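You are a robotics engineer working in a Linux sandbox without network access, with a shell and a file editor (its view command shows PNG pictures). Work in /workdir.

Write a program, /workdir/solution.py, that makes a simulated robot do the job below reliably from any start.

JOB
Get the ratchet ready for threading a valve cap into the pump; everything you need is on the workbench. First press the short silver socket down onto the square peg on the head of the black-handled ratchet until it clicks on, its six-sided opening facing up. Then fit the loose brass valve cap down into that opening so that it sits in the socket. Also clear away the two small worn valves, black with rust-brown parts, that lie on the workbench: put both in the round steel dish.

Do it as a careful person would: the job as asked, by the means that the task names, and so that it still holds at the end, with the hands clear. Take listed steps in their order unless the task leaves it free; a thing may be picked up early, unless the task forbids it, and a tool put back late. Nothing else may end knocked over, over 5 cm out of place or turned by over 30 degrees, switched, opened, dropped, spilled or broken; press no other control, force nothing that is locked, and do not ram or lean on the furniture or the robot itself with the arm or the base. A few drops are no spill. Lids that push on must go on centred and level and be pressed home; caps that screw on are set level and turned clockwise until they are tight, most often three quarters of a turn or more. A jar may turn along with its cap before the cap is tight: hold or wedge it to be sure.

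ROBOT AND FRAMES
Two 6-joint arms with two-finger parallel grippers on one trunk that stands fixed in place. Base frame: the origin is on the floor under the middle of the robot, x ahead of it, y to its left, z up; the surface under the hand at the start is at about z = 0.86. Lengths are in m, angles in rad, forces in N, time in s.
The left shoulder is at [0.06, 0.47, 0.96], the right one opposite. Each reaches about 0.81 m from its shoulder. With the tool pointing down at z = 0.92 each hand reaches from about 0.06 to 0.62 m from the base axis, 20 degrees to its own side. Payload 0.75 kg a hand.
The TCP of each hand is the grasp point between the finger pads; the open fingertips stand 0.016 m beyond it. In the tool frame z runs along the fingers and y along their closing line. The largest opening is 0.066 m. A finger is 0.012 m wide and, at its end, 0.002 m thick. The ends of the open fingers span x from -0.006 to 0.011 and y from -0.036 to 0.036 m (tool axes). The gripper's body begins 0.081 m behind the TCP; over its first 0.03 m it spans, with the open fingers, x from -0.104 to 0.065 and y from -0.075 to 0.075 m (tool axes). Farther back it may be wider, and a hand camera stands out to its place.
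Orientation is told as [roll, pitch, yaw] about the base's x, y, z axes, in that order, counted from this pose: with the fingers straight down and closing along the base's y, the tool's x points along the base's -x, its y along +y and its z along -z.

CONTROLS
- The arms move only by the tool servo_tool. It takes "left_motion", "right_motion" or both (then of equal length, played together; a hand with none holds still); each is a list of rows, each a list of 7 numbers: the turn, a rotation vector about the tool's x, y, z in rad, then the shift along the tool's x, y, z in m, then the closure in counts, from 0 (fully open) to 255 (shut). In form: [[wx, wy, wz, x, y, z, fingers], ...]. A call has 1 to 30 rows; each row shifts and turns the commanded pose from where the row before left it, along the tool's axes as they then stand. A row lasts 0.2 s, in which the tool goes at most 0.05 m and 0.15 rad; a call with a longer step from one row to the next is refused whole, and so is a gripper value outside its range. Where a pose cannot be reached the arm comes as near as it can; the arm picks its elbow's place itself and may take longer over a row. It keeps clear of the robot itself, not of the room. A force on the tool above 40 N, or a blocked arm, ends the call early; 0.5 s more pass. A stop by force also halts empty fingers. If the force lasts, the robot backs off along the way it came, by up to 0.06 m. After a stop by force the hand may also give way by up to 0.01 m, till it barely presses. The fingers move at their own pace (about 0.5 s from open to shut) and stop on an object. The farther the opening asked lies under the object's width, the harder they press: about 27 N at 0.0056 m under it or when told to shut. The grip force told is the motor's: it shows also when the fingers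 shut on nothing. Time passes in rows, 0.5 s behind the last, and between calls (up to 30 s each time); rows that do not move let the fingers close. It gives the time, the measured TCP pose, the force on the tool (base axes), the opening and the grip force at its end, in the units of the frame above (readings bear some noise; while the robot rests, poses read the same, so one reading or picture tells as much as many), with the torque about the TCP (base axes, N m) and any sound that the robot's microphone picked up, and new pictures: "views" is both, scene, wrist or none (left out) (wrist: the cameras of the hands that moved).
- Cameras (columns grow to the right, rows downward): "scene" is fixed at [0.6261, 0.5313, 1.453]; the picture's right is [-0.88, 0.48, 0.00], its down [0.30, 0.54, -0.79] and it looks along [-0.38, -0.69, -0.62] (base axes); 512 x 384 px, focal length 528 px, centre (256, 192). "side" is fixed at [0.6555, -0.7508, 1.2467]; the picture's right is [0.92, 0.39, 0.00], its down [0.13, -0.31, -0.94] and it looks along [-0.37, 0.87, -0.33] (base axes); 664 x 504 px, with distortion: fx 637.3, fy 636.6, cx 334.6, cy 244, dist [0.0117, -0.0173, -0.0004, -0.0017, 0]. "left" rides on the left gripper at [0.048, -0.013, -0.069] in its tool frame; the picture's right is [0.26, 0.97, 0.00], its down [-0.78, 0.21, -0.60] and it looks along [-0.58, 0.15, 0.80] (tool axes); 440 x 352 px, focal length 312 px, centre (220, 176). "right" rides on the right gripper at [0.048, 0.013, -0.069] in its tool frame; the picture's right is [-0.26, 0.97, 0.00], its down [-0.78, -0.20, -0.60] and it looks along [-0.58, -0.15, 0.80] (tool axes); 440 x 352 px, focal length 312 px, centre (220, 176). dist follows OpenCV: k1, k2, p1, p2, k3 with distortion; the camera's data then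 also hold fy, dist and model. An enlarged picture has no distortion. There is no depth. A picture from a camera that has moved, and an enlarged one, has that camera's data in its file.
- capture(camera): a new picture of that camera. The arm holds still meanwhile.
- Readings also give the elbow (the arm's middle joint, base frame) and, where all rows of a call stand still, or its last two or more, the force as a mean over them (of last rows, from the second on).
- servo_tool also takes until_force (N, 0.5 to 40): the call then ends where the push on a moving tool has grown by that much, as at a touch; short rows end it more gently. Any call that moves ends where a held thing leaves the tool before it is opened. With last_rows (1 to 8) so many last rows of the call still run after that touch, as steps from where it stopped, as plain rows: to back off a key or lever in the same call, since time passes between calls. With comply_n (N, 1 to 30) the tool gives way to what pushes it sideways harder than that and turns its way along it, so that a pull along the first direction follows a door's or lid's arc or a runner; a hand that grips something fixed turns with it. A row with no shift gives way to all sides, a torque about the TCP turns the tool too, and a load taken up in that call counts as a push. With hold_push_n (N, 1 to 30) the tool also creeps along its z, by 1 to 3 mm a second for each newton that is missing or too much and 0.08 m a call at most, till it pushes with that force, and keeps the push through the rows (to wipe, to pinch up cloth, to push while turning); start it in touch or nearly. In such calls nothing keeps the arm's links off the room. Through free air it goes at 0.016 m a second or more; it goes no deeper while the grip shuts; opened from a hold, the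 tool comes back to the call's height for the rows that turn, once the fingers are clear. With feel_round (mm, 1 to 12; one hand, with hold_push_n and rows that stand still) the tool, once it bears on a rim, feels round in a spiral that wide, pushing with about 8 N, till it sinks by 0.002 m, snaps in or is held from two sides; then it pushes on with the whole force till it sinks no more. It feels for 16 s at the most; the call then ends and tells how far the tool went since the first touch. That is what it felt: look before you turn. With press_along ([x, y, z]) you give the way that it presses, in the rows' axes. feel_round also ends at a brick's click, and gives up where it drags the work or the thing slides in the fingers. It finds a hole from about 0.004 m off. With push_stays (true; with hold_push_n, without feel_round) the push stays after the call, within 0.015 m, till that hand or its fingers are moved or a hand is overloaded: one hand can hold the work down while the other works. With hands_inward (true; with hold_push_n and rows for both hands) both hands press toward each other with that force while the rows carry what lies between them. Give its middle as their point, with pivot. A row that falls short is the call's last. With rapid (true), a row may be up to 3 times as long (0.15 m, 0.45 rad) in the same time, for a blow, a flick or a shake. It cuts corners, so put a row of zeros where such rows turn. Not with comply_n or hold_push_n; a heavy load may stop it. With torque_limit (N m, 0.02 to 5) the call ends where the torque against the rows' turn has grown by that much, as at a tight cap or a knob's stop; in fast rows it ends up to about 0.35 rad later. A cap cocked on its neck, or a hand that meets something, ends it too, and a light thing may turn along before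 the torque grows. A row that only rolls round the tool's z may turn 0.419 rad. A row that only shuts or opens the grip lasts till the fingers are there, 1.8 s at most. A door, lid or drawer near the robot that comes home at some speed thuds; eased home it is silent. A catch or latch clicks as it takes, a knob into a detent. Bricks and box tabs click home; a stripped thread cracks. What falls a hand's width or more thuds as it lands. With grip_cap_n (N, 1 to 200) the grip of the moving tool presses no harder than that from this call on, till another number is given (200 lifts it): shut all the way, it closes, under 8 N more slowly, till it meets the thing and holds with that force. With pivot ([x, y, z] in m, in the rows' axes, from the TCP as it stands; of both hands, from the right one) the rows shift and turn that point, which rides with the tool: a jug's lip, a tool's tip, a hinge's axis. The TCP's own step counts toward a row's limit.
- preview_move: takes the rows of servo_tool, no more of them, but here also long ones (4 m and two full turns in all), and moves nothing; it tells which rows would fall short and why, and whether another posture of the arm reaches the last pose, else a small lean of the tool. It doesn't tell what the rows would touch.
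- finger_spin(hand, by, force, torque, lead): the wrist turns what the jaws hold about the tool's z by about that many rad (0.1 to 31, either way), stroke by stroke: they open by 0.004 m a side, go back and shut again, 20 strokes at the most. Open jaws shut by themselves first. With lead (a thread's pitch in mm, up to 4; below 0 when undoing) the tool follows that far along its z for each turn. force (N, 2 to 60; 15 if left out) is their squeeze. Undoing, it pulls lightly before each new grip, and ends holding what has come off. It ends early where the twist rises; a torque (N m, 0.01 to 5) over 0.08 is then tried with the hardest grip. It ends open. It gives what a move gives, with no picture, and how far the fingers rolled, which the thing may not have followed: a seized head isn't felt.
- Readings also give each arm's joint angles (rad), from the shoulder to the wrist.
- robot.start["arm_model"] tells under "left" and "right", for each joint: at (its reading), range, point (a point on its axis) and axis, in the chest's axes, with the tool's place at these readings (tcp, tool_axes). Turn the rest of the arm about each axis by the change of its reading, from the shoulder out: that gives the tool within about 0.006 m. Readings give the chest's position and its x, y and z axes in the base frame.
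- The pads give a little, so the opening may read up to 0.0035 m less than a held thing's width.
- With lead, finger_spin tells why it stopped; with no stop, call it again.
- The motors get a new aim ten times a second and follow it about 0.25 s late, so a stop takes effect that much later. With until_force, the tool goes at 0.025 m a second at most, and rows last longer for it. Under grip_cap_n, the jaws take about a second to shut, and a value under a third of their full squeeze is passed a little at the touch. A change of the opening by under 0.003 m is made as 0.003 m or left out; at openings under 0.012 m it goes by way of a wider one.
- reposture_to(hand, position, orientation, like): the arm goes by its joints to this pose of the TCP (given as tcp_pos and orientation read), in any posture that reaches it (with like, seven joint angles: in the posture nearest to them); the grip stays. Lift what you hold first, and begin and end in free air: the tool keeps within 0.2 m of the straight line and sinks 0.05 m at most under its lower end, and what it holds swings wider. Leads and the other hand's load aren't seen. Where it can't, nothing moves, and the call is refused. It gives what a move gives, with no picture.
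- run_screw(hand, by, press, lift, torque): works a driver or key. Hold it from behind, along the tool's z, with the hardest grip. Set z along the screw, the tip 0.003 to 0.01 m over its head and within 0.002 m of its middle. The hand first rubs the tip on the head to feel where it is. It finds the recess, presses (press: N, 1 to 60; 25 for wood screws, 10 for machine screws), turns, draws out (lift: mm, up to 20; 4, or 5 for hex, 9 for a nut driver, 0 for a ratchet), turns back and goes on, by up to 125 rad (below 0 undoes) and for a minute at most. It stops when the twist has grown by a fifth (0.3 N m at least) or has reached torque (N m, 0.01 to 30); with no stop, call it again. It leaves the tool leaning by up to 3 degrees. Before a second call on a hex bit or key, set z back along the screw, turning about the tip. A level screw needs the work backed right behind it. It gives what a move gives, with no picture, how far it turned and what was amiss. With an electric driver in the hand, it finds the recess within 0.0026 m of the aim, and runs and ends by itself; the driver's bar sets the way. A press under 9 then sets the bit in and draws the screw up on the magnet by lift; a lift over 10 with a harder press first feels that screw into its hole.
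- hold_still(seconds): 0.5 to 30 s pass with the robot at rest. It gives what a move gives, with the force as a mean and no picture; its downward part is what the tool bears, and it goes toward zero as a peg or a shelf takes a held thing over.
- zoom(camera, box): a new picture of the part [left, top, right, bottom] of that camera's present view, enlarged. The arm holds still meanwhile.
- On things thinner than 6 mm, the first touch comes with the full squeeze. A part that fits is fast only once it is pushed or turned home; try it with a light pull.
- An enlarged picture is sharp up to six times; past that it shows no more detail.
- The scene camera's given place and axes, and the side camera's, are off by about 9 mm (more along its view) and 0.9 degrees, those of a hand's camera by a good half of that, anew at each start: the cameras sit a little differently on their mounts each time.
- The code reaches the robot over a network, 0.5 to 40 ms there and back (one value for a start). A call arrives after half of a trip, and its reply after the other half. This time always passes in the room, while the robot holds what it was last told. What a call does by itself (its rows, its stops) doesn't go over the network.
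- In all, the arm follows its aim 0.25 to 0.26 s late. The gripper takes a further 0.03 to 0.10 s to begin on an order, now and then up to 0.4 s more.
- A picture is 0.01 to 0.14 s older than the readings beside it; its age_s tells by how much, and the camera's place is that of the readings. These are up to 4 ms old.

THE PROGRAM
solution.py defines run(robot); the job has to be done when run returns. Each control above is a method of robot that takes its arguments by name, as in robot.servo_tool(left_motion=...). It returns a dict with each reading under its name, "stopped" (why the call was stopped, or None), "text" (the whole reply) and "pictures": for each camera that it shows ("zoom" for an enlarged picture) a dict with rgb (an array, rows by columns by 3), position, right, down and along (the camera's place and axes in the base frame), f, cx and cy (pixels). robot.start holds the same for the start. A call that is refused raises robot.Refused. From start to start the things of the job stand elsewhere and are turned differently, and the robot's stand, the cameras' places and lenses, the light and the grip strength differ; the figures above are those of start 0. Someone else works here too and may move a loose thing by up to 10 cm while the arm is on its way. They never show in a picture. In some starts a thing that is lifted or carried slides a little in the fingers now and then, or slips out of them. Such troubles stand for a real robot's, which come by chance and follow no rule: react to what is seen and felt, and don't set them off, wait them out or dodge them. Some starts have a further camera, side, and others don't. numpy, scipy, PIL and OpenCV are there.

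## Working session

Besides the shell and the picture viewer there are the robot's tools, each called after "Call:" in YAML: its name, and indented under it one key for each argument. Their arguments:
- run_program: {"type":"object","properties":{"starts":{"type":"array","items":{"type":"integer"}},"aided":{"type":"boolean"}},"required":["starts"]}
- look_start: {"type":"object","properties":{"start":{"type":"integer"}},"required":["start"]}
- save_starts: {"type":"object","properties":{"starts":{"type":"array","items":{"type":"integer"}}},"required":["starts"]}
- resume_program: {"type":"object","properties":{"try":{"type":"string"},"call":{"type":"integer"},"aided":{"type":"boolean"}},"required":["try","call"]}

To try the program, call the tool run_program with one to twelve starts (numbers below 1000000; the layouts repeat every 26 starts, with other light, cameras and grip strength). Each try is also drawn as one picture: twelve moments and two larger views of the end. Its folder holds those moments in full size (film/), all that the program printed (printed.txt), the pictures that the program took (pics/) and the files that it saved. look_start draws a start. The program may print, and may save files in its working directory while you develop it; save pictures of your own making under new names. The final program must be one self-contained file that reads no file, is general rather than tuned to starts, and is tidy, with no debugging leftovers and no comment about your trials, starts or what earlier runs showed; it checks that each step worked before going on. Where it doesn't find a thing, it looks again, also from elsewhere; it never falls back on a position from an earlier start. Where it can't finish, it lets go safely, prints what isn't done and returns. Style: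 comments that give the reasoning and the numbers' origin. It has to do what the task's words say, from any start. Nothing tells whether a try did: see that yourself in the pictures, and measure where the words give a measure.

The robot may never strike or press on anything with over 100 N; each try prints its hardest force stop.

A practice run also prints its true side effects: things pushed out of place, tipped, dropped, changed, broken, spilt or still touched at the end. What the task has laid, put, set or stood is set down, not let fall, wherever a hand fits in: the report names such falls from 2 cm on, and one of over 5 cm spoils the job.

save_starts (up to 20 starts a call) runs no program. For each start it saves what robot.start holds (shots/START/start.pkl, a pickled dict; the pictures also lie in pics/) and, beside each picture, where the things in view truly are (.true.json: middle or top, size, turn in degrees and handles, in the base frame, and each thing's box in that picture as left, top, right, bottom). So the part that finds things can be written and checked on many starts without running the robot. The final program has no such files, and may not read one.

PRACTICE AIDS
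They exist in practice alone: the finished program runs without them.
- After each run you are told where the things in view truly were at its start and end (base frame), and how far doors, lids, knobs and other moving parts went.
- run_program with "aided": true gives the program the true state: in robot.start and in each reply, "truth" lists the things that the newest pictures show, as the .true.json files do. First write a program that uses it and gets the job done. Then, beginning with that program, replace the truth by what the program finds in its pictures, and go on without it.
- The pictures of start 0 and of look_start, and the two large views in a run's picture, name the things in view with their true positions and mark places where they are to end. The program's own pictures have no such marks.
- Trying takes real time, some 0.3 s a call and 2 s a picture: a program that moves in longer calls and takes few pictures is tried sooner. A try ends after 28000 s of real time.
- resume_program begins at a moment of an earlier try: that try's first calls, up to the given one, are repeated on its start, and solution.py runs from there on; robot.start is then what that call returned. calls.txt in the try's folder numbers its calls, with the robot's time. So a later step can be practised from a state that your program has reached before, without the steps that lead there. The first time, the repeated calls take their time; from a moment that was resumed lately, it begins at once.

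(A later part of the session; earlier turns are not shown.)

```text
truly, parts that move: ratchet wrench drive turns from 0 (shut) to 360 (open) degrees: -0 at the start, -0.1 to 0.2 on the way, -0.1 at the end; coupler sleeve slides from 0 (shut) to 5 (open) mm: -0 at the start, -0 to -0 on the way, -0 at the end; wheel turns from 0 (shut) to 360 (open) degrees: -0 at the start, -0 to -0 on the way, -0 at the end; torque setting grip turns from 0 (shut) to 300 (open) degrees: 0 at the start, 0 to 0 on the way, 0 at the end; pressure knob turns from 0 (shut) to 330 (open) degrees: 0 at the start, 0 to 0 on the way, 0 at the end; ratchet wrench reversing dial turns from 0 (shut) to 40 (open) degrees: -0 at the start, -0 to 0.1 on the way, 0.1 at the end; pliers handle turns from 0 (shut) to 24 (open) degrees: 16 at the start, 16 to 16 on the way, 16 at the end
Done: the socket has clicked on, the cap sits in it, and both valves are in the dish.

start 222: the program ran to its end; ended at 271 s after 251 calls; force stops 0; side effects: none; picture: runs/074_start222/film.png
truly, at the start (base frame, m): ratchet wrench drive middle [0.36, -0.058, 0.887], turned to -0.0 degrees (shut 0.0, open 360.0); brass valve cap middle [0.406, 0.122, 0.873], turned -155.0 degrees; wrench socket middle [0.464, 0.228, 0.876], turned 162.0 degrees; worn valve middle [0.423, 0.002, 0.869], turned -144.0 degrees; steel parts dish middle [0.38, -0.317, 0.881], turned -41.0 degrees; worn valve middle [0.312, -0.059, 0.869], turned -55.0 degrees; ratchet wrench middle [0.36, 0.053, 0.874], turned -90.0 degrees; wheel middle [0.593, -0.184, 0.962], turned to -0.0 degrees (shut 0.0, open 360.0); coupler sleeve middle [0.618, 0.118, 1.209], slid to -0.0 (shut 0.0, open 0.005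); off button middle [0.616, -0.212, 1.194], slid to -0.0 (shut 0.0, open 0.004); on button middle [0.616, -0.212, 1.214], slid to -0.0 (shut 0.0, open 0.004); relief valve middle [0.68, -0.039, 1.144], turned 0.0 degrees; flat screwdriver middle [0.552, 0.367, 0.87], turned 1.0 degrees; brass blanking plug middle [0.685, -0.017, 1.208], turned 0.0 degrees; torque setting grip middle [0.449, 0.459, 0.874], turned to 0.0 degrees (shut 0.0, open 300.0)
truly, at the end (base frame, m): ratchet wrench drive middle [0.36, -0.058, 0.887], turned to 3.7 degrees (shut 0.0, open 360.0); brass valve cap middle [0.359, -0.06, 0.91], turned -56.0 degrees; wrench socket middle [0.36, -0.058, 0.898], turned 8.0 degrees; worn valve middle [0.36, -0.312, 0.883], turned 131.0 degrees; steel parts dish middle [0.38, -0.317, 0.881], turned -41.0 degrees; worn valve middle [0.408, -0.306, 0.883], turned -87.0 degrees; ratchet wrench middle [0.36, 0.053, 0.874], turned -90.0 degrees; flat screwdriver middle [0.552, 0.367, 0.87], turned 1.0 degrees; off button middle [0.616, -0.212, 1.194], slid to -0.0 (shut 0.0, open 0.004); on button middle [0.616, -0.212, 1.214], slid to -0.0 (shut 0.0, open 0.004); wheel middle [0.593, -0.184, 0.962], turned to -0.0 degrees (shut 0.0, open 360.0); coupler sleeve middle [0.618, 0.118, 1.209], slid to -0.0 (shut 0.0, open 0.005); warning tag middle [0.689, -0.356, 1.099], turned to -0.0 degrees (shut 0.0, open 80.0)
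truly, parts that move: ratchet wrench drive turns from 0 (shut) to 360 (open) degrees: -0 at the start, -0.1 to 3.7 on the way, 3.7 at the end; wheel turns from 0 (shut) to 360 (open) degrees: -0 at the start, -0 to -0 on the way, -0 at the end; coupler sleeve slides from 0 (shut) to 5 (open) mm: -0 at the start, -0 to -0 on the way, -0 at the end; off button slides from 0 (shut) to 4 (open) mm: -0 at the start, -0 to -0 on the way, -0 at the end; on button slides from 0 (shut) to 4 (open) mm: -0 at the start, -0 to -0 on the way, -0 at the end; torque setting grip turns from 0 (shut) to 300 (open) degrees: 0 at the start, 0 to 0 on the way, 0 at the end; warning tag turns from 0 (shut) to 80 (open) degrees: -0 at the start, -0 to -0 on the way, -0 at the end; pressure knob turns from 0 (shut) to 330 (open) degrees: 0 at the start, 0 to 0 on the way, 0 at the end
Done: the socket has clicked on, the cap sits in it, and both valves are in the dish.

start 223: the program ran to its end; ended at 394 s after 343 calls; force stops 0; side effects: none; picture: runs/074_start223/film.png
truly, at the start (base frame, m): ratchet wrench drive middle [0.31, -0.008, 0.887], turned to -0.0 degrees (shut 0.0, open 360.0); brass valve cap middle [0.428, -0.033, 0.873], turned 89.0 degrees; wrench socket middle [0.44, 0.198, 0.876], turned 20.0 degrees; worn valve middle [0.47, -0.029, 0.869], turned -70.0 degrees; steel parts dish middle [0.314, -0.249, 0.881], turned -13.0 degrees; worn valve middle [0.357, 0.053, 0.869], turned -74.0 degrees; ratchet wrench middle [0.31, 0.103, 0.874], turned -90.0 degrees; ratchet wrench reversing dial middle [0.31, -0.008, 0.863], turned to -0.0 degrees (shut 0.0, open 40.0); coupler sleeve middle [0.568, 0.168, 1.209], slid to -0.0 (shut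 0.0, open 0.005); wheel middle [0.543, -0.134, 0.962], turned to -0.0 degrees (shut 0.0, open 360.0); off button middle [0.566, -0.162, 1.194], slid to -0.0 (shut 0.0, open 0.004); on button middle [0.566, -0.162, 1.214], slid to -0.0 (shut 0.0, open 0.004); flat screwdriver middle [0.502, 0.418, 0.87], turned 1.0 degrees; pressure knob middle [0.639, 0.168, 1.279], turned to 0.0 degrees (shut 0.0, open 330.0); torque setting grip middle [0.398, 0.509, 0.874], turned to 0.0 degrees (shut 0.0, open 300.0); pressure washer middle [0.725, -0.029, 1.315], turned -90.0 degrees
truly, at the end (base frame, m): ratchet wrench drive middle [0.311, -0.006, 0.887], turned to -0.1 degrees (shut 0.0, open 360.0); brass valve cap middle [0.311, -0.005, 0.91], turned -82.0 degrees; wrench socket middle [0.311, -0.006, 0.898], turned -84.0 degrees; worn valve middle [0.337, -0.27, 0.883], turned -66.0 degrees; steel parts dish middle [0.314, -0.249, 0.881], turned -13.0 degrees; worn valve middle [0.321, -0.224, 0.883], turned -134.0 degrees; ratchet wrench middle [0.311, 0.105, 0.874], turned -90.0 degrees; off button middle [0.566, -0.162, 1.194], slid to -0.0 (shut 0.0, open 0.004); coupler sleeve middle [0.568, 0.168, 1.209], slid to -0.0 (shut 0.0, open 0.005); on button middle [0.566, -0.162, 1.214], slid to -0.0 (shut 0.0, open 0.004); flat screwdriver middle [0.502, 0.418, 0.87], turned 1.0 degrees; wheel middle [0.543, -0.134, 0.962], turned to -0.0 degrees (shut 0.0, open 360.0); torque setting grip middle [0.398, 0.509, 0.874], turned to 0.0 degrees (shut 0.0, open 300.0); ratchet wrench reversing dial middle [0.311, -0.006, 0.863], turned to 0.3 degrees (shut 0.0, open 40.0); long-nose pliers middle [0.403, 0.587, 0.866], turned 8.0 degrees; pressure knob middle [0.639,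 0.168, 1.279], turned to 0.0 degrees (shut 0.0, open 330.0)
truly, parts that move: ratchet wrench drive turns from 0 (shut) to 360 (open) degrees: -0 at the start, -0.1 to -0 on the way, -0.1 at the end; ratchet wrench reversing dial turns from 0 (shut) to 40 (open) degrees: -0 at the start, -0 to 0.3 on the way, 0.3 at the end; coupler sleeve slides from 0 (shut) to 5 (open) mm: -0 at the start, -0 to -0 on the way, -0 at the end; wheel turns from 0 (shut) to 360 (open) degrees: -0 at the start, -0 to -0 on the way, -0 at the end; off button slides from 0 (shut) to 4 (open) mm: -0 at the start, -0 to -0 on the way, -0 at the end; on button slides from 0 (shut) to 4 (open) mm: -0 at the start, -0 to -0 on the way, -0 at the end; pressure knob turns from 0 (shut) to 330 (open) degrees: 0 at the start, 0 to 0 on the way, 0 at the end; torque setting grip turns from 0 (shut) to 300 (open) degrees: 0 at the start, 0 to 0 on the way, 0 at the end
Looking again: the cap is not where it was.
Done: the socket has clicked on, the cap sits in it, and both valves are in the dish.
```

Call:
run_program:
  starts: [224,225]

```text
start 224: the program ran to its end; ended at 290 s after 270 calls; force stops 0; side effects: none; picture: runs/075_start224/film.png
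truly, at the start (base frame, m): ratchet wrench drive middle [0.31, -0.008, 0.887], turned to -0.0 degrees (shut 0.0, open 360.0); brass valve cap middle [0.399, 0.227, 0.873], turned 101.0 degrees; wrench socket middle [0.442, 0.043, 0.876], turned 62.0 degrees; worn valve middle [0.304, -0.082, 0.869], turned 170.0 degrees; steel parts dish middle [0.426, -0.219, 0.881], turned -5.0 degrees; worn valve middle [0.362, 0.006, 0.869], turned 140.0 degrees; ratchet wrench middle [0.31, 0.103, 0.874], turned -90.0 degrees; wheel middle [0.543, -0.134, 0.962], turned to -0.0 degrees (shut 0.0, open 360.0); off button middle [0.566, -0.162, 1.194], slid to -0.0 (shut 0.0, open 0.004); on button middle [0.566, -0.162, 1.214], slid to -0.0 (shut 0.0, open 0.004); coupler sleeve middle [0.568, 0.168, 1.209], slid to -0.0 (shut 0.0, open 0.005); warning tag middle [0.639, -0.306, 1.099], turned to -0.0 degrees (shut 0.0, open 80.0); flat screwdriver middle [0.502, 0.417, 0.87], turned 1.0 degrees; pressure knob middle [0.639, 0.168, 1.279], turned to 0.0 degrees (shut 0.0, open 330.0)
truly, at the end (base frame, m): ratchet wrench drive middle [0.309, -0.013, 0.887], turned to -0.1 degrees (shut 0.0, open 360.0); brass valve cap middle [0.31, -0.014, 0.91], turned 37.0 degrees; wrench socket middle [0.309, -0.013, 0.898], turned 95.0 degrees; worn valve middle [0.407, -0.244, 0.883], turned -159.0 degrees; steel parts dish middle [0.426, -0.219, 0.881], turned -5.0 degrees; worn valve middle [0.437, -0.2, 0.883], turned 50.0 degrees; ratchet wrench middle [0.31, 0.098, 0.874], turned -90.0 degrees; off button middle [0.566, -0.162, 1.194], slid to -0.0 (shut 0.0, open 0.004); coupler sleeve middle [0.568, 0.168, 1.209], slid to -0.0 (shut 0.0, open 0.005); on button middle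 [0.566, -0.162, 1.214], slid to -0.0 (shut 0.0, open 0.004); flat screwdriver middle [0.502, 0.417, 0.87], turned 1.0 degrees; wheel middle [0.543, -0.134, 0.962], turned to -0.0 degrees (shut 0.0, open 360.0); torque setting grip middle [0.399, 0.509, 0.874], turned to 0.0 degrees (shut 0.0, open 300.0); warning tag middle [0.639, -0.306, 1.099], turned to -0.0 degrees (shut 0.0, open 80.0); long-nose pliers middle [0.403, 0.587, 0.866], turned 8.0 degrees; pressure knob middle [0.639, 0.168, 1.279], turned to 0.0 degrees (shut 0.0, open 330.0)
truly, parts that move: ratchet wrench drive turns from 0 (shut) to 360 (open) degrees: -0 at the start, -0.1 to -0 on the way, -0.1 at the end; wheel turns from 0 (shut) to 360 (open) degrees: -0 at the start, -0 to -0 on the way, -0 at the end; off button slides from 0 (shut) to 4 (open) mm: -0 at the start, -0 to -0 on the way, -0 at the end; on button slides from 0 (shut) to 4 (open) mm: -0 at the start, -0 to -0 on the way, -0 at the end; coupler sleeve slides from 0 (shut) to 5 (open) mm: -0 at the start, -0 to -0 on the way, -0 at the end; warning tag turns from 0 (shut) to 80 (open) degrees: -0 at the start, -0 to -0 on the way, -0 at the end; pressure knob turns from 0 (shut) to 330 (open) degrees: 0 at the start, 0 to 0 on the way, 0 at the end; torque setting grip turns from 0 (shut) to 300 (open) degrees: 0 at the start, 0 to 0 on the way, 0 at the end
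Done: the socket has clicked on, the cap sits in it, and both valves are in the dish.

start 225: the program ran to its end; ended at 410 s after 381 calls; force stops 0; side effects: none; picture: runs/075_start225/film.png
truly, at the start (base frame, m): ratchet wrench drive middle [0.31, 0.042, 0.887], turned to -0.0 degrees (shut 0.0, open 360.0); brass valve cap middle [0.451, 0.26, 0.873], turned -89.0 degrees; wrench socket middle [0.403, 0.342, 0.876], turned 80.0 degrees; worn valve middle [0.36, 0.088, 0.869], turned -22.0 degrees; steel parts dish middle [0.436, -0.154, 0.881], turned 142.0 degrees; worn valve middle [0.456, 0.126, 0.869], turned 38.0 degrees; ratchet wrench reversing dial middle [0.31, 0.042, 0.863], turned to -0.0 degrees (shut 0.0, open 40.0); wheel middle [0.543, -0.084, 0.962], turned to -0.0 degrees (shut 0.0, open 360.0); ratchet wrench middle [0.31, 0.153, 0.874], turned -90.0 degrees; coupler sleeve middle [0.568, 0.218, 1.209], slid to -0.0 (shut 0.0, open 0.005); off button middle [0.566, -0.112, 1.194], slid to -0.0 (shut 0.0, open 0.004); on button middle [0.566, -0.112, 1.214], slid to -0.0 (shut 0.0, open 0.004); flat screwdriver middle [0.502, 0.468, 0.87], turned 1.0 degrees; pressure knob middle [0.639, 0.218, 1.279], turned to 0.0 degrees (shut 0.0, open 330.0); brass blanking plug middle [0.635, 0.083, 1.208], turned 0.0 degrees; torque setting grip middle [0.398, 0.559, 0.874], turned to 0.0 degrees (shut 0.0, open 300.0)
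truly, at the end (base frame, m): ratchet wrench drive middle [0.314, 0.039, 0.887], turned to -0.1 degrees (shut 0.0, open 360.0); brass valve cap middle [0.314, 0.038, 0.909], turned -144.0 degrees; wrench socket middle [0.314, 0.039, 0.898], turned 96.0 degrees; worn valve middle [0.423, -0.174, 0.883], turned 21.0 degrees; steel parts dish middle [0.436, -0.154, 0.881], turned 142.0 degrees; worn valve middle [0.451, -0.133, 0.883], turned 53.0 degrees; ratchet wrench middle [0.311, 0.15, 0.874], turned -88.0 degrees; coupler sleeve middle [0.568, 0.218, 1.209], slid to -0.0 (shut 0.0, open 0.005); off button middle [0.566, -0.112, 1.194], slid to -0.0 (shut 0.0, open 0.004); on button middle [0.566, -0.112, 1.214], slid to -0.0 (shut 0.0, open 0.004); ratchet wrench reversing dial middle [0.314, 0.039, 0.863], turned to 0.2 degrees (shut 0.0, open 40.0); flat screwdriver middle [0.502, 0.468, 0.87], turned 1.0 degrees; warning tag middle [0.639, -0.255, 1.099], turned to -0.0 degrees (shut 0.0, open 80.0); wheel middle [0.543, -0.084, 0.962], turned to -0.0 degrees (shut 0.0, open 360.0); pressure knob middle [0.639, 0.218, 1.279], turned to 0.0 degrees (shut 0.0, open 330.0); brass blanking plug middle [0.635, 0.083, 1.208], turned 0.0 degrees
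truly, parts that move: ratchet wrench drive turns from 0 (shut) to 360 (open) degrees: -0 at the start, -0.1 to -0 on the way, -0.1 at the end; ratchet wrench reversing dial turns from 0 (shut) to 40 (open) degrees: -0 at the start, -0 to 0.2 on the way, 0.2 at the end; wheel turns from 0 (shut) to 360 (open) degrees: -0 at the start, -0 to -0 on the way, -0 at the end; coupler sleeve slides from 0 (shut) to 5 (open) mm: -0 at the start, -0 to -0 on the way, -0 at the end; off button slides from 0 (shut) to 4 (open) mm: -0 at the start, -0 to -0 on the way, -0 at the end; on button slides from 0 (shut) to 4 (open) mm: -0 at the start, -0 to -0 on the way, -0 at the end; pressure knob turns from 0 (shut) to 330 (open) degrees: 0 at the start, 0 to 0 on the way, 0 at the end; torque setting grip turns from 0 (shut) to 300 (open) degrees: 0 at the start, 0 to 0 on the way, 0 at the end
Looking again: stopped in row 4 (left hand): the held thing left the tool; the commanded pose is now the measured one.
Done: the socket has clicked on, the cap sits in it, and both valves are in the dish.
```

View /workdir/runs/074_start218/film.png

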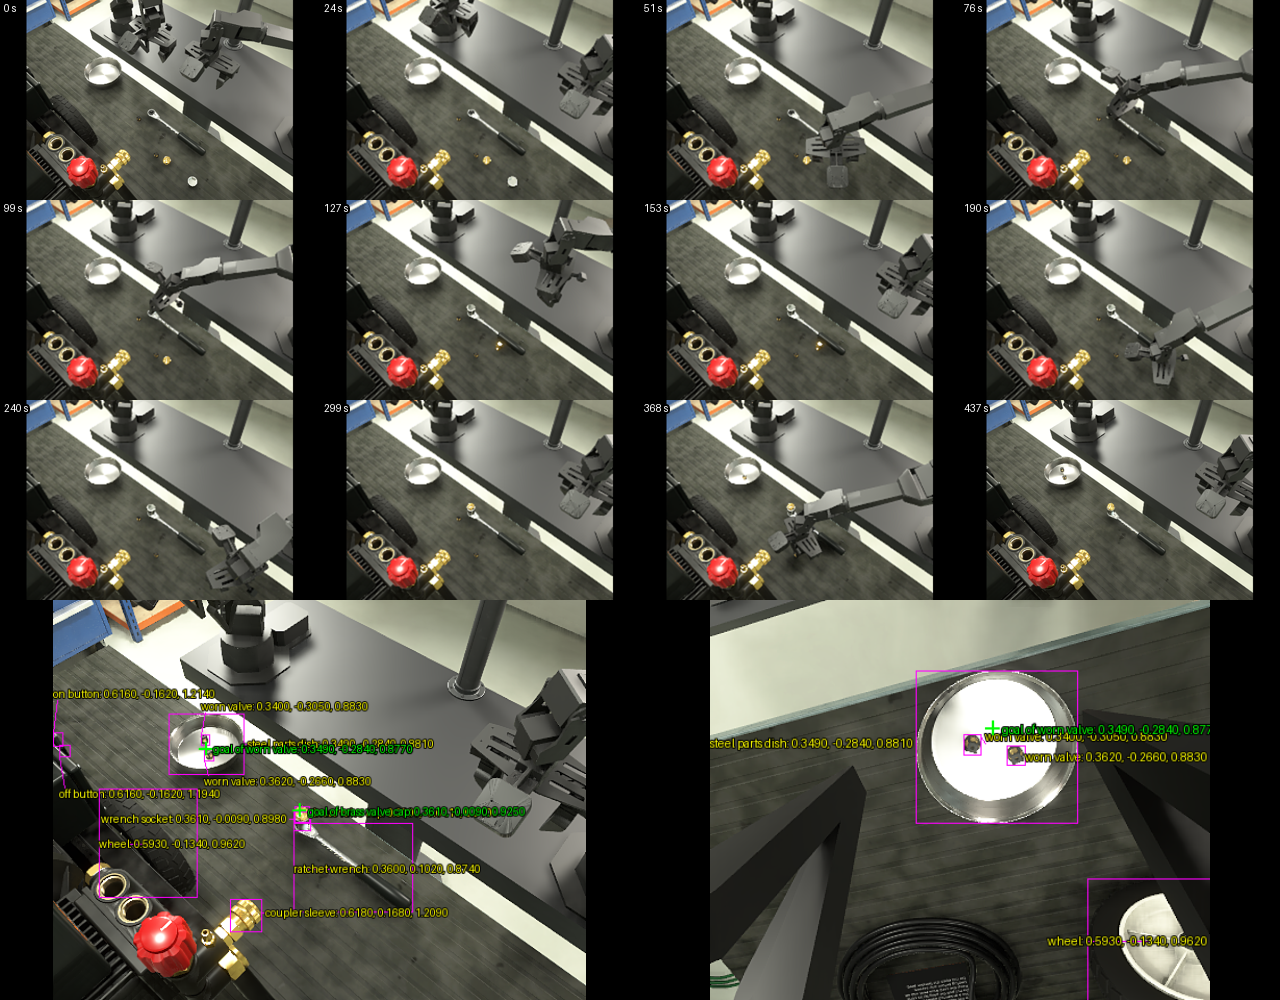

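```bash
cd /workdir && sed -n 330,800p solution.py
```

```text
# Sizes as measured in the hand cameras' pictures. The cap is held by its hexagon alone, which stays above the socket.
KINDS = {
    "socket": Kind([(0.012, 0), (0.015, 0.012), (0.015, 0.032)], 0.030, 0.022, np.pi / 3, (1.13, 1.57), 0.027),
    "cap": Kind([(0.0063, 0), (0.0099, 0.007), (0.012, 0.016), (0.012, 0.025)],
                0.022, 0.0235, np.pi / 3, (1.36,), 0.015),
    "valve": Kind([(0.0077, 0), (0.0077, 0.0145), (0.0048, 0.018)], 0.014, 0.012, np.pi / 2, (1.65,), 0.008),
}
DISH_RADIUS, DISH_HEIGHT, DISH_FLOOR = 0.075, 0.042, 0.014
WHEEL_RADIUS, HUB_RADIUS = 0.102, 0.069
PEG_TOP, PEG_LENGTH = 0.0325, 0.0105    # the peg's top is measured from the bench
RATCHET_LENGTH = 0.225                  # from the peg to the end of the handle
SOCKET_DEPTH = 0.0175                   # of its six-sided opening
SEAT = PEG_TOP - PEG_LENGTH             # the height of the socket's foot when it is on
APPROACH, RELEASE = 0.024, 0.016        # how much wider than a part the fingers open to come round it and to leave it
HEIGHT_DOUBT = 0.012                    # how far the bench may seem to lie off its true height


@dataclass(eq=False)
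class Thing:
    """A thing's pose. Its z runs from its foot to its top; its x points to a corner, or along the ratchet's handle.

    The foot is the middle of its lower end: for ratchet and peg the bench under the peg, for the washer a wheel's hub.
    """
    kind: str
    foot: np.ndarray
    axes: np.ndarray = field(default_factory=lambda: np.eye(3))
    score: float = 0.0      # how well the picture agrees with it, from 0 to 1

    @property
    def axis(self):
        return self.axes[:, 2]

    @property
    def yaw(self):
        return bearing(self.axes[:, 0])

    @property
    def tilt(self):
        return angle_between(self.axis, UP)

    @property
    def upright(self):
        return self.tilt < 0.7

    @property
    def lying(self):
        return 0.7 < self.tilt < 2.4

    @property
    def keyed(self):
        """The yaw that the fingers have to keep to, or None: that of a lying part's axis or a standing one's corner."""
        if self.lying:
            return bearing(self.axis)
        return self.yaw if self.upright and self.kind != "valve" else None

    @property
    def middle(self):
        return self.at(KINDS[self.kind].height / 2) if self.kind in KINDS else self.at(SEAT)

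    def at(self, height):
        return self.foot + height * self.axis

    def moved(self, rotation, shift):
        return replace(self, foot=rotation @ self.foot + shift, axes=rotation @ self.axes)

    def seen_from(self, tcp, axes):
        """The thing in the frame of a tool at this pose."""
        return self.moved(axes.T, -axes.T @ tcp)

    def turned(self, rotation):
        return replace(self, axes=rotation @ self.axes)

    def hull(self):
        ring = heading(np.arange(12) * np.pi / 6)
        return np.vstack([radius * ring + z * UP for radius, z in KINDS[self.kind].profile]) @ self.axes.T + self.foot

    def resting(self, place):
        """The thing as it is turned, with its middle over the place and its lowest point at that height."""
        return self.moved(np.eye(3), place - np.r_[self.middle[:2], self.hull()[:, 2].min()])

    def breadth(self, axes=np.eye(3)):
        """Its size between fingers with these axes, which take it across or from end to end."""
        return KINDS[self.kind].height if abs(self.axis @ axes[:, 1]) > 0.7 else KINDS[self.kind].width

    def hold(self, axes):
        """Where such fingers take it: upside down, by the end that is up. The fingertips stay off the bench."""
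        kind = KINDS[self.kind]
        across = self.at(kind.grip if self.upright or self.lying else kind.height / 3)
        point = self.middle if self.breadth(axes) == kind.height else across
        return np.r_[point[:2], max(point[2], self.hull()[:, 2].min() + 0.011)]

    def extent(self, points):
        """How far each point is from the thing as seen from above, and the height of the thing's top."""
        if self.kind == "washer":
            # Its tyre begins 10 mm before the hub and its frame 35 mm behind. The hub's y is known only to 15 mm.
            before, beside = self.foot[0] - points[:, 0], np.abs(points[:, 1] - self.foot[1]) - WHEEL_RADIUS - 0.015
            return np.minimum(np.maximum(before - 0.01, beside), before + 0.035), np.inf
        if self.kind == "dish":
            rim = np.hypot(*(points - self.foot)[:, :2].T) - DISH_RADIUS
            return np.maximum(rim, -rim - 0.012), BENCH + DISH_HEIGHT
        if self.kind == "ratchet":
            spine, radius, top = RATCHET_LENGTH * heading(self.yaw), 0.016, BENCH + PEG_TOP
        else:
            kind = KINDS[self.kind]
            spine, radius, top = kind.height * self.axis, max(kind.profile)[0], self.hull()[:, 2].max()
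        flat, spine = (points - self.foot)[:, :2], spine[:2]
        along = np.clip(flat @ spine / (spine @ spine + 1e-12), 0, 1)
        return np.hypot(*(flat - along[:, None] * spine).T) - radius, top


def likeliest(things):
    return max(things, key=lambda thing: thing.score, default=None)


def lattice(xs, ys, zs):
    """Points about a centimetre apart through a box."""
    ticks = [np.linspace(low, high, 2 + int((high - low) / 0.014)) for low, high in (xs, ys, zs)]
    return np.stack(np.meshgrid(*ticks), -1).reshape(-1, 3)


# The job sheet gives the body's outline; the pictures show it to be a cross of the fingers' rail and two mounts.
HAND_BODY = np.vstack([lattice((-0.03, 0.03), (-0.075, 0.075), (-0.115, -0.081)),
                       lattice((-0.104, -0.03), (-0.037, 0.037), (-0.125, -0.081)),
                       lattice((0.03, 0.065), (-0.035, 0.035), (-0.115, -0.065)),
                       list(product((-0.035, 0.035), (-0.035, 0.035), (-0.16, -0.23)))])      # the wrist


def finger_point(opening, side, back, edge, outer=False):
    """A point in the tool frame, so far back from a fingertip, on the finger's edge toward (1) or off (-1) the camera.

    A finger is a wedge; its slopes were measured in the pictures.
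    """
    thickness = 0.0017 + 0.34 * back if outer else 0.0
    return np.array([edge * (0.005 + back * (0.2 if edge > 0 else 0.35)),
                     side * (opening / 2 + 0.0967 * back + thickness), FINGERTIP - back])


@lru_cache
def finger_points(opening, side, length):
    return np.array([finger_point(opening, side, back, edge, outer)
                     for back in np.linspace(0, length, 8) for edge in (-1, 1) for outer in (False, True)])


def hand_points(opening):
    """Points that outline the hand, in the tool frame."""
    return np.vstack([HAND_BODY, finger_points(opening, -1, 0.07), finger_points(opening, 1, 0.07)])


def crowding(tcp, axes, opening, others):
    """The cost of the hand's coming close to other things or the bench at this pose."""
    points = hand_points(opening) @ axes.T + tcp
    gaps = [points[:len(HAND_BODY), 2].min() - BENCH]
    for thing in others:
        aside, top = thing.extent(points)
        gaps.append(np.maximum(aside, points[:, 2] - top).min())
    # A gap of 15 mm covers the errors of the looks and of the arm; a narrower one costs ever more.
    return sum((max(0.0, 0.015 - gap) / 0.006) ** 2 for gap in gaps)


@dataclass
class Way:
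    """A pose for a hand, and how awkward it is."""
    hand: "Hand"
    tcp: np.ndarray
    axes: np.ndarray
    cost: float
    goal: Thing = None      # where that brings what the hand holds


def way_at(hand, tcp, axes, opening, others):
    """The pose with its cost, or None if it or the approach from above is out of reach."""
    twist = nearest(bearing(axes[:, 1]) - np.pi / 2 - bearing(tcp - hand.shoulder), 0, 2 * np.pi)
    stretch = hand.stretch(np.r_[tcp[:2], max(tcp[2], BENCH + 0.08)], axes)
    q = hand.posture(tcp, axes) if abs(twist) < 2.6 and stretch < 0.585 else None
    if q is None:
        return None
    # Best are a slight lean, a hand in line with its arm, and an elbow and a wrist that are not nearly straight.
    # Near full stretch the joints' friction reads as a force on the tool, enough to stop a move.
    strains = [(lean_of(axes) - 0.26) / 0.5, twist, max(0.0, stretch - 0.55) / 0.017, max(0.0, 0.45 - q[4]) / 0.15]
    mishaps = sum(cost for at, turned, cost in hand.mishaps
                  if span(tcp, at) < 0.08 and np.linalg.norm(turn_vector(axes @ turned.T)) < 0.5)
    return Way(hand, tcp, axes, np.square(strains).sum() + crowding(tcp, axes, opening, others) + mishaps)


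def cheapest(ways):
    return min(filter(None, ways), key=lambda way: way.cost, default=None)


def lean_of(axes):
    """The lean of hand_axes that these tool axes have."""
    return np.arctan2(-axes[2, 0], -axes[2, 2])


YAWS = np.radians(np.arange(-180, 180, 15))
LEANS = np.radians([-39, -34, -28, -20, -10, 5, 15, 22, 30, 38, 43, 48])    # beyond these the gripper meets the bench


def run_in(axes):
    """From a grasp to where its approach begins: back along the fingers, and above any loose part."""
    return 0.04 * axes[:, 2] / axes[2, 2]


def carrying(held, goal):
    """The TCP and axes at which a thing, given in the tool frame, has the pose of the goal."""
    axes = goal.axes @ held.axes.T
    return goal.foot - axes @ held.foot, axes


def delivery(hand, held, goals, others, sequel=lambda goal: 0.0):
    """The best way to bring a held thing to one of the goals, each given with its own cost, or None.

    sequel gives the cost of what has to follow at a goal.
    """
    best = None
    for cost, goal in sorted(goals, key=lambda entry: entry[0]):
        if best and cost >= best.cost:
            break
        way = way_at(hand, *carrying(held, goal), held.breadth() + RELEASE, others)
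        if way and not (best and way.cost + cost >= best.cost):
            best = cheapest([best, replace(way, cost=way.cost + cost + sequel(goal), goal=goal)])
    return best


def unrest(part):
    """The cost of letting go of a part turned like this: it should come to rest upright, and without much of a fall."""
    rests = [(0.0, 0), *((tilt, 10) for tilt in KINDS[part.kind].lying), (np.pi, 25)]
    return min(cost + ((part.tilt - tilt) / 0.1) ** 2 for tilt, cost in rests)


# ---------------------------------------------------------------- fitting outlines to pictures

class View:
    """A picture with its camera's place; blocked marks the pixels that show something in the way."""

    def __init__(self, picture, rotation=np.eye(3), shift=0.0, focal=np.inf):
        """The rotation and shift correct the camera's given place; the picture is shrunk to the focal length."""
        rows, columns, _ = picture["rgb"].shape
        steps = int(np.clip(np.round(focal / picture["f"] * 88), 22, 88))     # 88 steps keep both sides whole numbers
        scale = steps / 88
        size = round(columns * scale), round(rows * scale)
        rgb = cv2.resize(picture["rgb"].astype(np.float32), size, interpolation=cv2.INTER_AREA)
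        self.eye = rotation @ picture["position"] + shift
        self.axes = np.array([picture["right"], picture["down"], picture["along"]]) @ rotation.T
        self.focal = scale * picture["f"]
        self.centre = scale * np.array([picture["cx"], picture["cy"]]) - 0.5    # as an index into the array
        self.rgb = cv2.GaussianBlur(rgb, (0, 0), 0.8)
        self.blocked = np.zeros(self.rgb.shape[:2], np.uint8)

    def depth(self, points):
        return (points - self.eye) @ self.axes[2]

    def pixels(self, points):
        seen = (points - self.eye) @ self.axes.T
        return self.centre + self.focal * seen[..., :2] / np.maximum(seen[..., 2:], 1e-3)

    def sweep(self, image, points, moves, interpolation=cv2.INTER_LINEAR):
        """What an image of this view has at each of the points (rows) after each of the moves (columns)."""
        seen, moves = (np.float32(vectors @ self.axes.T) for vectors in (points - self.eye, moves))
        scale = float(self.focal) / np.maximum(seen[:, 2:] + moves[:, 2], 1e-3)
        columns, rows = (float(self.centre[k]) + scale * (seen[:, k, None] + moves[:, k]) for k in (0, 1))
        return cv2.remap(image, columns, rows, interpolation)

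    def shows(self, pixels, margin=2):
        height, width = self.blocked.shape
        column, row = np.moveaxis(np.round(pixels).astype(int), -1, 0)
        inside = (column >= margin) & (column < width - margin) & (row >= margin) & (row < height - margin)
        return inside & (self.blocked[row.clip(0, height - 1), column.clip(0, width - 1)] == 0)

    def block(self, points):
        """Mark what lies behind the convex body with these corners."""
        hull = cv2.convexHull(np.round(self.pixels(points)).clip(-9999, 9999).astype(np.int32))
        cv2.fillConvexPoly(self.blocked, hull, 1)

    @cached_property
    def tone_map(self):
        """Log colours relative to the mat, which fills most of any view: that cancels exposure and colour cast."""
        level = np.log(self.rgb + 10)
        return level - np.median(level[::4, ::4], axis=(0, 1))

    @cached_property
    def edge_map(self):
        """For each pixel cos and sin of twice its edge's direction, fading out where the edge is faint.

        Contrast is taken as a ratio, so that exposure does not matter, and its sign is dropped, since shiny metal
        may be lighter or darker than what is behind it.
        """
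        across, down = (cv2.Sobel(self.rgb, -1, *order, scale=1 / 8) / yardstick(self.rgb)
                        for order in ((1, 0), (0, 1)))
        xx, yy, xy = (across ** 2).mean(2), (down ** 2).mean(2), (across * down).mean(2)
        doubled = np.dstack([xx - yy, 2 * xy]) / (xx + yy + FAINT_EDGE ** 2)[..., None]
        return cv2.GaussianBlur(doubled * (self.blocked == 0)[..., None], (0, 0), 1.5)

    def edges_near(self, pixels, normals, reach):
        """For each pixel the offset along its normal to the likeliest edge, and that edge's strength from 0 to 1."""
        steps = np.arange(-reach - 1.5, reach + 1.6, 0.5)
        line = pixels[:, None] + steps[:, None] * normals[:, None]
        along = (normals[:, ::-1] * [1, -1])[:, None]
        profile = sum(sample(self.rgb, line + side * along) for side in (-1, 0, 1)) / 3
        slope = np.sqrt(((profile[:, 2:] - profile[:, :-2]) ** 2).mean(2))
        before, here, after = slope[:, :-2], slope[:, 1:-1], slope[:, 2:]
        contrast = here / yardstick(profile[:, 2:-2].mean(2))
        strength = contrast / (contrast + FAINT_EDGE) * ((here >= before) & (here > after))
        offset = steps[2:-2] + 0.25 * (after - before) / np.maximum(2 * here - before - after, 1e-6)
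        best = np.arange(len(pixels)), np.argmax(strength * np.exp(-(steps[2:-2] / reach) ** 2), axis=1)
        return offset[best].clip(-reach - 1, reach + 1), strength[best]


FAINT_EDGE = 0.04       # relative change in brightness per pixel; the mat's stripes and the grain stay under it


def yardstick(level):
    """What a step in brightness is measured against: the level, but less near white, which the camera squeezes."""
    return np.minimum(np.minimum(level + 10, 140), 320 - level)


def sample(image, pixels):
    pixels = pixels.astype(np.float32)
    return cv2.remap(image, pixels[..., 0], pixels[..., 1], cv2.INTER_LINEAR, borderMode=cv2.BORDER_REPLICATE)


class Shape:
    """The edges of a thing in its own frame: z along its axis, x toward a corner, the origin at its foot."""

    SPACING = 0.0015
    EITHER, ONE, BOTH = range(3)    # which of an edge's two faces have to face the camera for it to show

    def __init__(self, in_view=0.8):
        self.in_view = in_view      # the part of its outline that has to be in view for a full score
        self.rows = []      # point, tangent, outward directions of two faces, and which of them it takes
        self.cores = []     # radius, lower and upper z of the cylinders that hide edges behind them
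        self.tones = []     # points, and the mix of red, green and blue and its percentile that is read there

    def line(self, start, end, face, other_face, takes=EITHER, spacing=SPACING):
        start, end = np.asarray(start, float), np.asarray(end, float)
        length = np.linalg.norm(end - start)
        count = max(1, round(length / spacing))
        for part in (np.arange(count) + 0.5) / count:
            self.rows.append(np.r_[start + part * (end - start), (end - start) / length, face, other_face, takes])
        return self

    @staticmethod
    def corners(radius, z, sides):
        """The corners of a polygon, or of a circle if sides is 0; a square has its faces toward x and y."""
        count = sides or 40
        angles = (np.arange(count + 1) + (0.5 if sides == 4 else 0)) * 2 * np.pi / count
        return np.c_[radius * np.cos(angles), radius * np.sin(angles), np.full(count + 1, z)]

    def marking(self, radius, z, sides=0, face=UP, spacing=SPACING):
        """A rim or opening in an end face, seen whenever that face is."""
        ring = self.corners(radius, z, sides)
        for start, end in zip(ring, ring[1:]):
            self.line(start, end, face, face, spacing=spacing)
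        return self

    def body(self, radius, low, high, sides=0, flare=0.0, rims=()):
        """A prism, or a round body that widens by the flare; rims names the ends that have a sharp edge, 0 or 1."""
        ends = lower, upper = self.corners(radius, low, sides), self.corners(radius + flare, high, sides)
        faces = np.cross(lower[1:] - lower[:-1], upper[:-1] - lower[:-1])
        faces /= np.linalg.norm(faces[0])
        for k, face in enumerate(faces):
            self.line(lower[k], upper[k], face, faces[k - 1], self.EITHER if sides else self.ONE)
            for end in rims:
                self.line(ends[end][k], ends[end][k + 1], face, UP if end else -UP)
        self.cores.append((0.96 * radius * np.cos(np.pi / len(faces)), low + 0.0002, high - 0.0002))
        return self

    def tone(self, radius, z, mix, percentile=50):
        """Have the colour read on a ring; on the real thing the readings of all its rings add up to 1 or more."""
        self.tones.append((self.corners(radius, z, 24)[1:], np.array(mix, np.float32), percentile))
        return self

    def likeness(self, view, axes, foot, moves=np.zeros((1, 3))):
        """For each move from this pose, how well the colours are the thing's own, from 0 to 1."""
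        readings = [np.percentile(view.sweep(view.tone_map, ring @ axes.T + foot, moves) @ mix, percentile, axis=0)
                    for ring, mix, percentile in self.tones]
        return (2 * sum(readings) - 1).clip(0, 1) if readings else np.ones(len(moves))

    @cached_property
    def table(self):
        return np.array(self.rows)

    def outline(self, view, axes, foot):
        """The edge points that face the camera at this pose, their pixels and their normals in the picture."""
        eye = axes.T @ (view.eye - foot)
        sight = eye - self.table[:, :3]
        first, second = (sight * self.table[:, 6:9]).sum(1), (sight * self.table[:, 9:12]).sum(1)
        # A face seen edge on is left out: all of its points would agree with any one strong line.
        least = 0.12 * np.linalg.norm(eye)
        facing = np.maximum(first, second) > least, first * second < 0, np.minimum(first, second) > least
        rows = self.table[np.choose(self.table[:, 12].astype(int), facing)]
        sight = eye - rows[:, :3]
        clear = np.ones(len(rows), bool)
        for radius, low, high in self.cores:
            # The stretch of the line of sight between the core's two heights, and its nearest point to the axis.
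            ends = np.sort((np.array([low, high]) - rows[:, 2:3]) / (sight[:, 2:] + 1e-12), axis=1).clip(0, 1)
            nearest_part = -(rows[:, :2] * sight[:, :2]).sum(1) / ((sight[:, :2] ** 2).sum(1) + 1e-12)
            passing = rows[:, :2] + nearest_part.clip(*ends.T)[:, None] * sight[:, :2]
            clear &= (ends[:, 0] == ends[:, 1]) | (np.hypot(*passing.T) > radius)
        points = rows[clear, :3] @ axes.T + foot
        pixels = view.pixels(points)
        along = view.pixels(points + 1e-4 * rows[clear, 3:6] @ axes.T) - pixels
        return points, pixels, along[:, ::-1] * [1, -1] / (np.linalg.norm(along, axis=1)[:, None] + 1e-12)


def refine(view, shape, fit, expected, slack, reaches=(5, 4, 3, 2, 2, 1.5)):
    """Draw a pose onto the nearest edges, by reweighted least squares.

    The pose is tied to the expected one: slack gives how far it may be off, along and then about the base's axes.
    """
    axes, foot = fit.axes, fit.foot
    for step, reach in enumerate((*reaches, 2)):
        points, pixels, normals = shape.outline(view, axes, foot)
        shown = view.shows(pixels)
        if shown.sum() <= 0.4 * shape.in_view * len(shown):
            return replace(fit, score=0.0)
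        points, pixels, normals = points[shown], pixels[shown], normals[shown]
        offset, strength = view.edges_near(pixels, normals, reach)
        if step == len(reaches):
            # Some of the outline may be hidden at no cost; beyond that, what is not seen counts against it.
            score = (strength * np.exp(-offset ** 2 / 2)).sum() / max(len(offset), shape.in_view * len(shown))
            return Thing(fit.kind, foot, axes, float(score * shape.likeness(view, axes, foot)[0]))
        across = np.c_[normals, -((pixels - view.centre) * normals).sum(1) / view.focal] @ view.axes
        across *= (view.focal / view.depth(points))[:, None]
        jacobian = np.c_[across, np.cross(points - foot, across)]
        # Neighbouring points err together, so all of them count as much as 40 points good to a pixel.
        weight = strength ** 2 / (1 + (2 * offset / reach) ** 2) ** 2 * 40 / len(offset)
        drift = np.r_[foot - expected.foot, turn_vector(axes @ expected.axes.T)]
        tie = 1 / np.square(slack)
        change = np.linalg.solve(jacobian.T @ (weight[:, None] * jacobian) + np.diag(tie),
                                 jacobian.T @ (weight * offset) - tie * drift)
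        foot, axes = foot + change[:3], turn(change[3:]) @ axes


def search(view, shape, guesses, radius, slack, plane=UP):
    """The best fit of a shape within the radius of any of the guessed poses.

    Each guess is moved about in the plane with the given normal, in steps of two pixels; the best few places are
    then refined.
    """
    tops = []
    for guess in guesses:
        points, _, normals = shape.outline(view, guess.axes, guess.foot)
        middle = points.mean(0)
        if view.depth(middle) < 0.04:
            continue
        reach = min(80, int(radius * view.focal / view.depth(middle) / 2 + 1))
        pixels = view.pixels(middle) + 2 * np.mgrid[-reach:reach + 1, -reach:reach + 1].reshape(2, -1).T
        rays = np.c_[(pixels - view.centre) / view.focal, np.ones(len(pixels))] @ view.axes
        moves = view.eye + rays * ((middle - view.eye) @ plane / (rays @ plane))[:, None] - middle
        moves = moves[np.linalg.norm(moves, axis=1) < 1.5 * radius]
        doubled = np.float32([normals[:, 0] ** 2 - normals[:, 1] ** 2, 2 * normals[:, 0] * normals[:, 1]])
        agreement = np.einsum("psk,kp->s", view.sweep(view.edge_map, points, moves, cv2.INTER_NEAREST), doubled)
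        agreement *= shape.likeness(view, guess.axes, guess.foot, moves) / len(points)
        tops.append(replace(guess, foot=guess.foot + moves[agreement.argmax()], score=agreement.max()))
    tops.sort(key=lambda top: -top.score)
    fits = [refine(view, shape, top, top, slack) for top in tops[:6]]
    return likeliest(fits) or replace(guesses[0], score=0.0)


# ---------------------------------------------------------------- the shapes, as measured in the pictures

BRASS = (4, 0, -4)      # against the mat, brass has a log ratio of red to blue of 0.25 to 0.7
CHROME = (0, 0, 1.25)   # and the highlights of chrome are lighter by 0.4 to 0.9


def socket_shape(mounted=False, opening=True, in_view=0.8):
    """Mounted, it has the ratchet's head under it; without the opening it fits whether or not the cap is in."""
    shape = Shape(in_view)
    if mounted:
```

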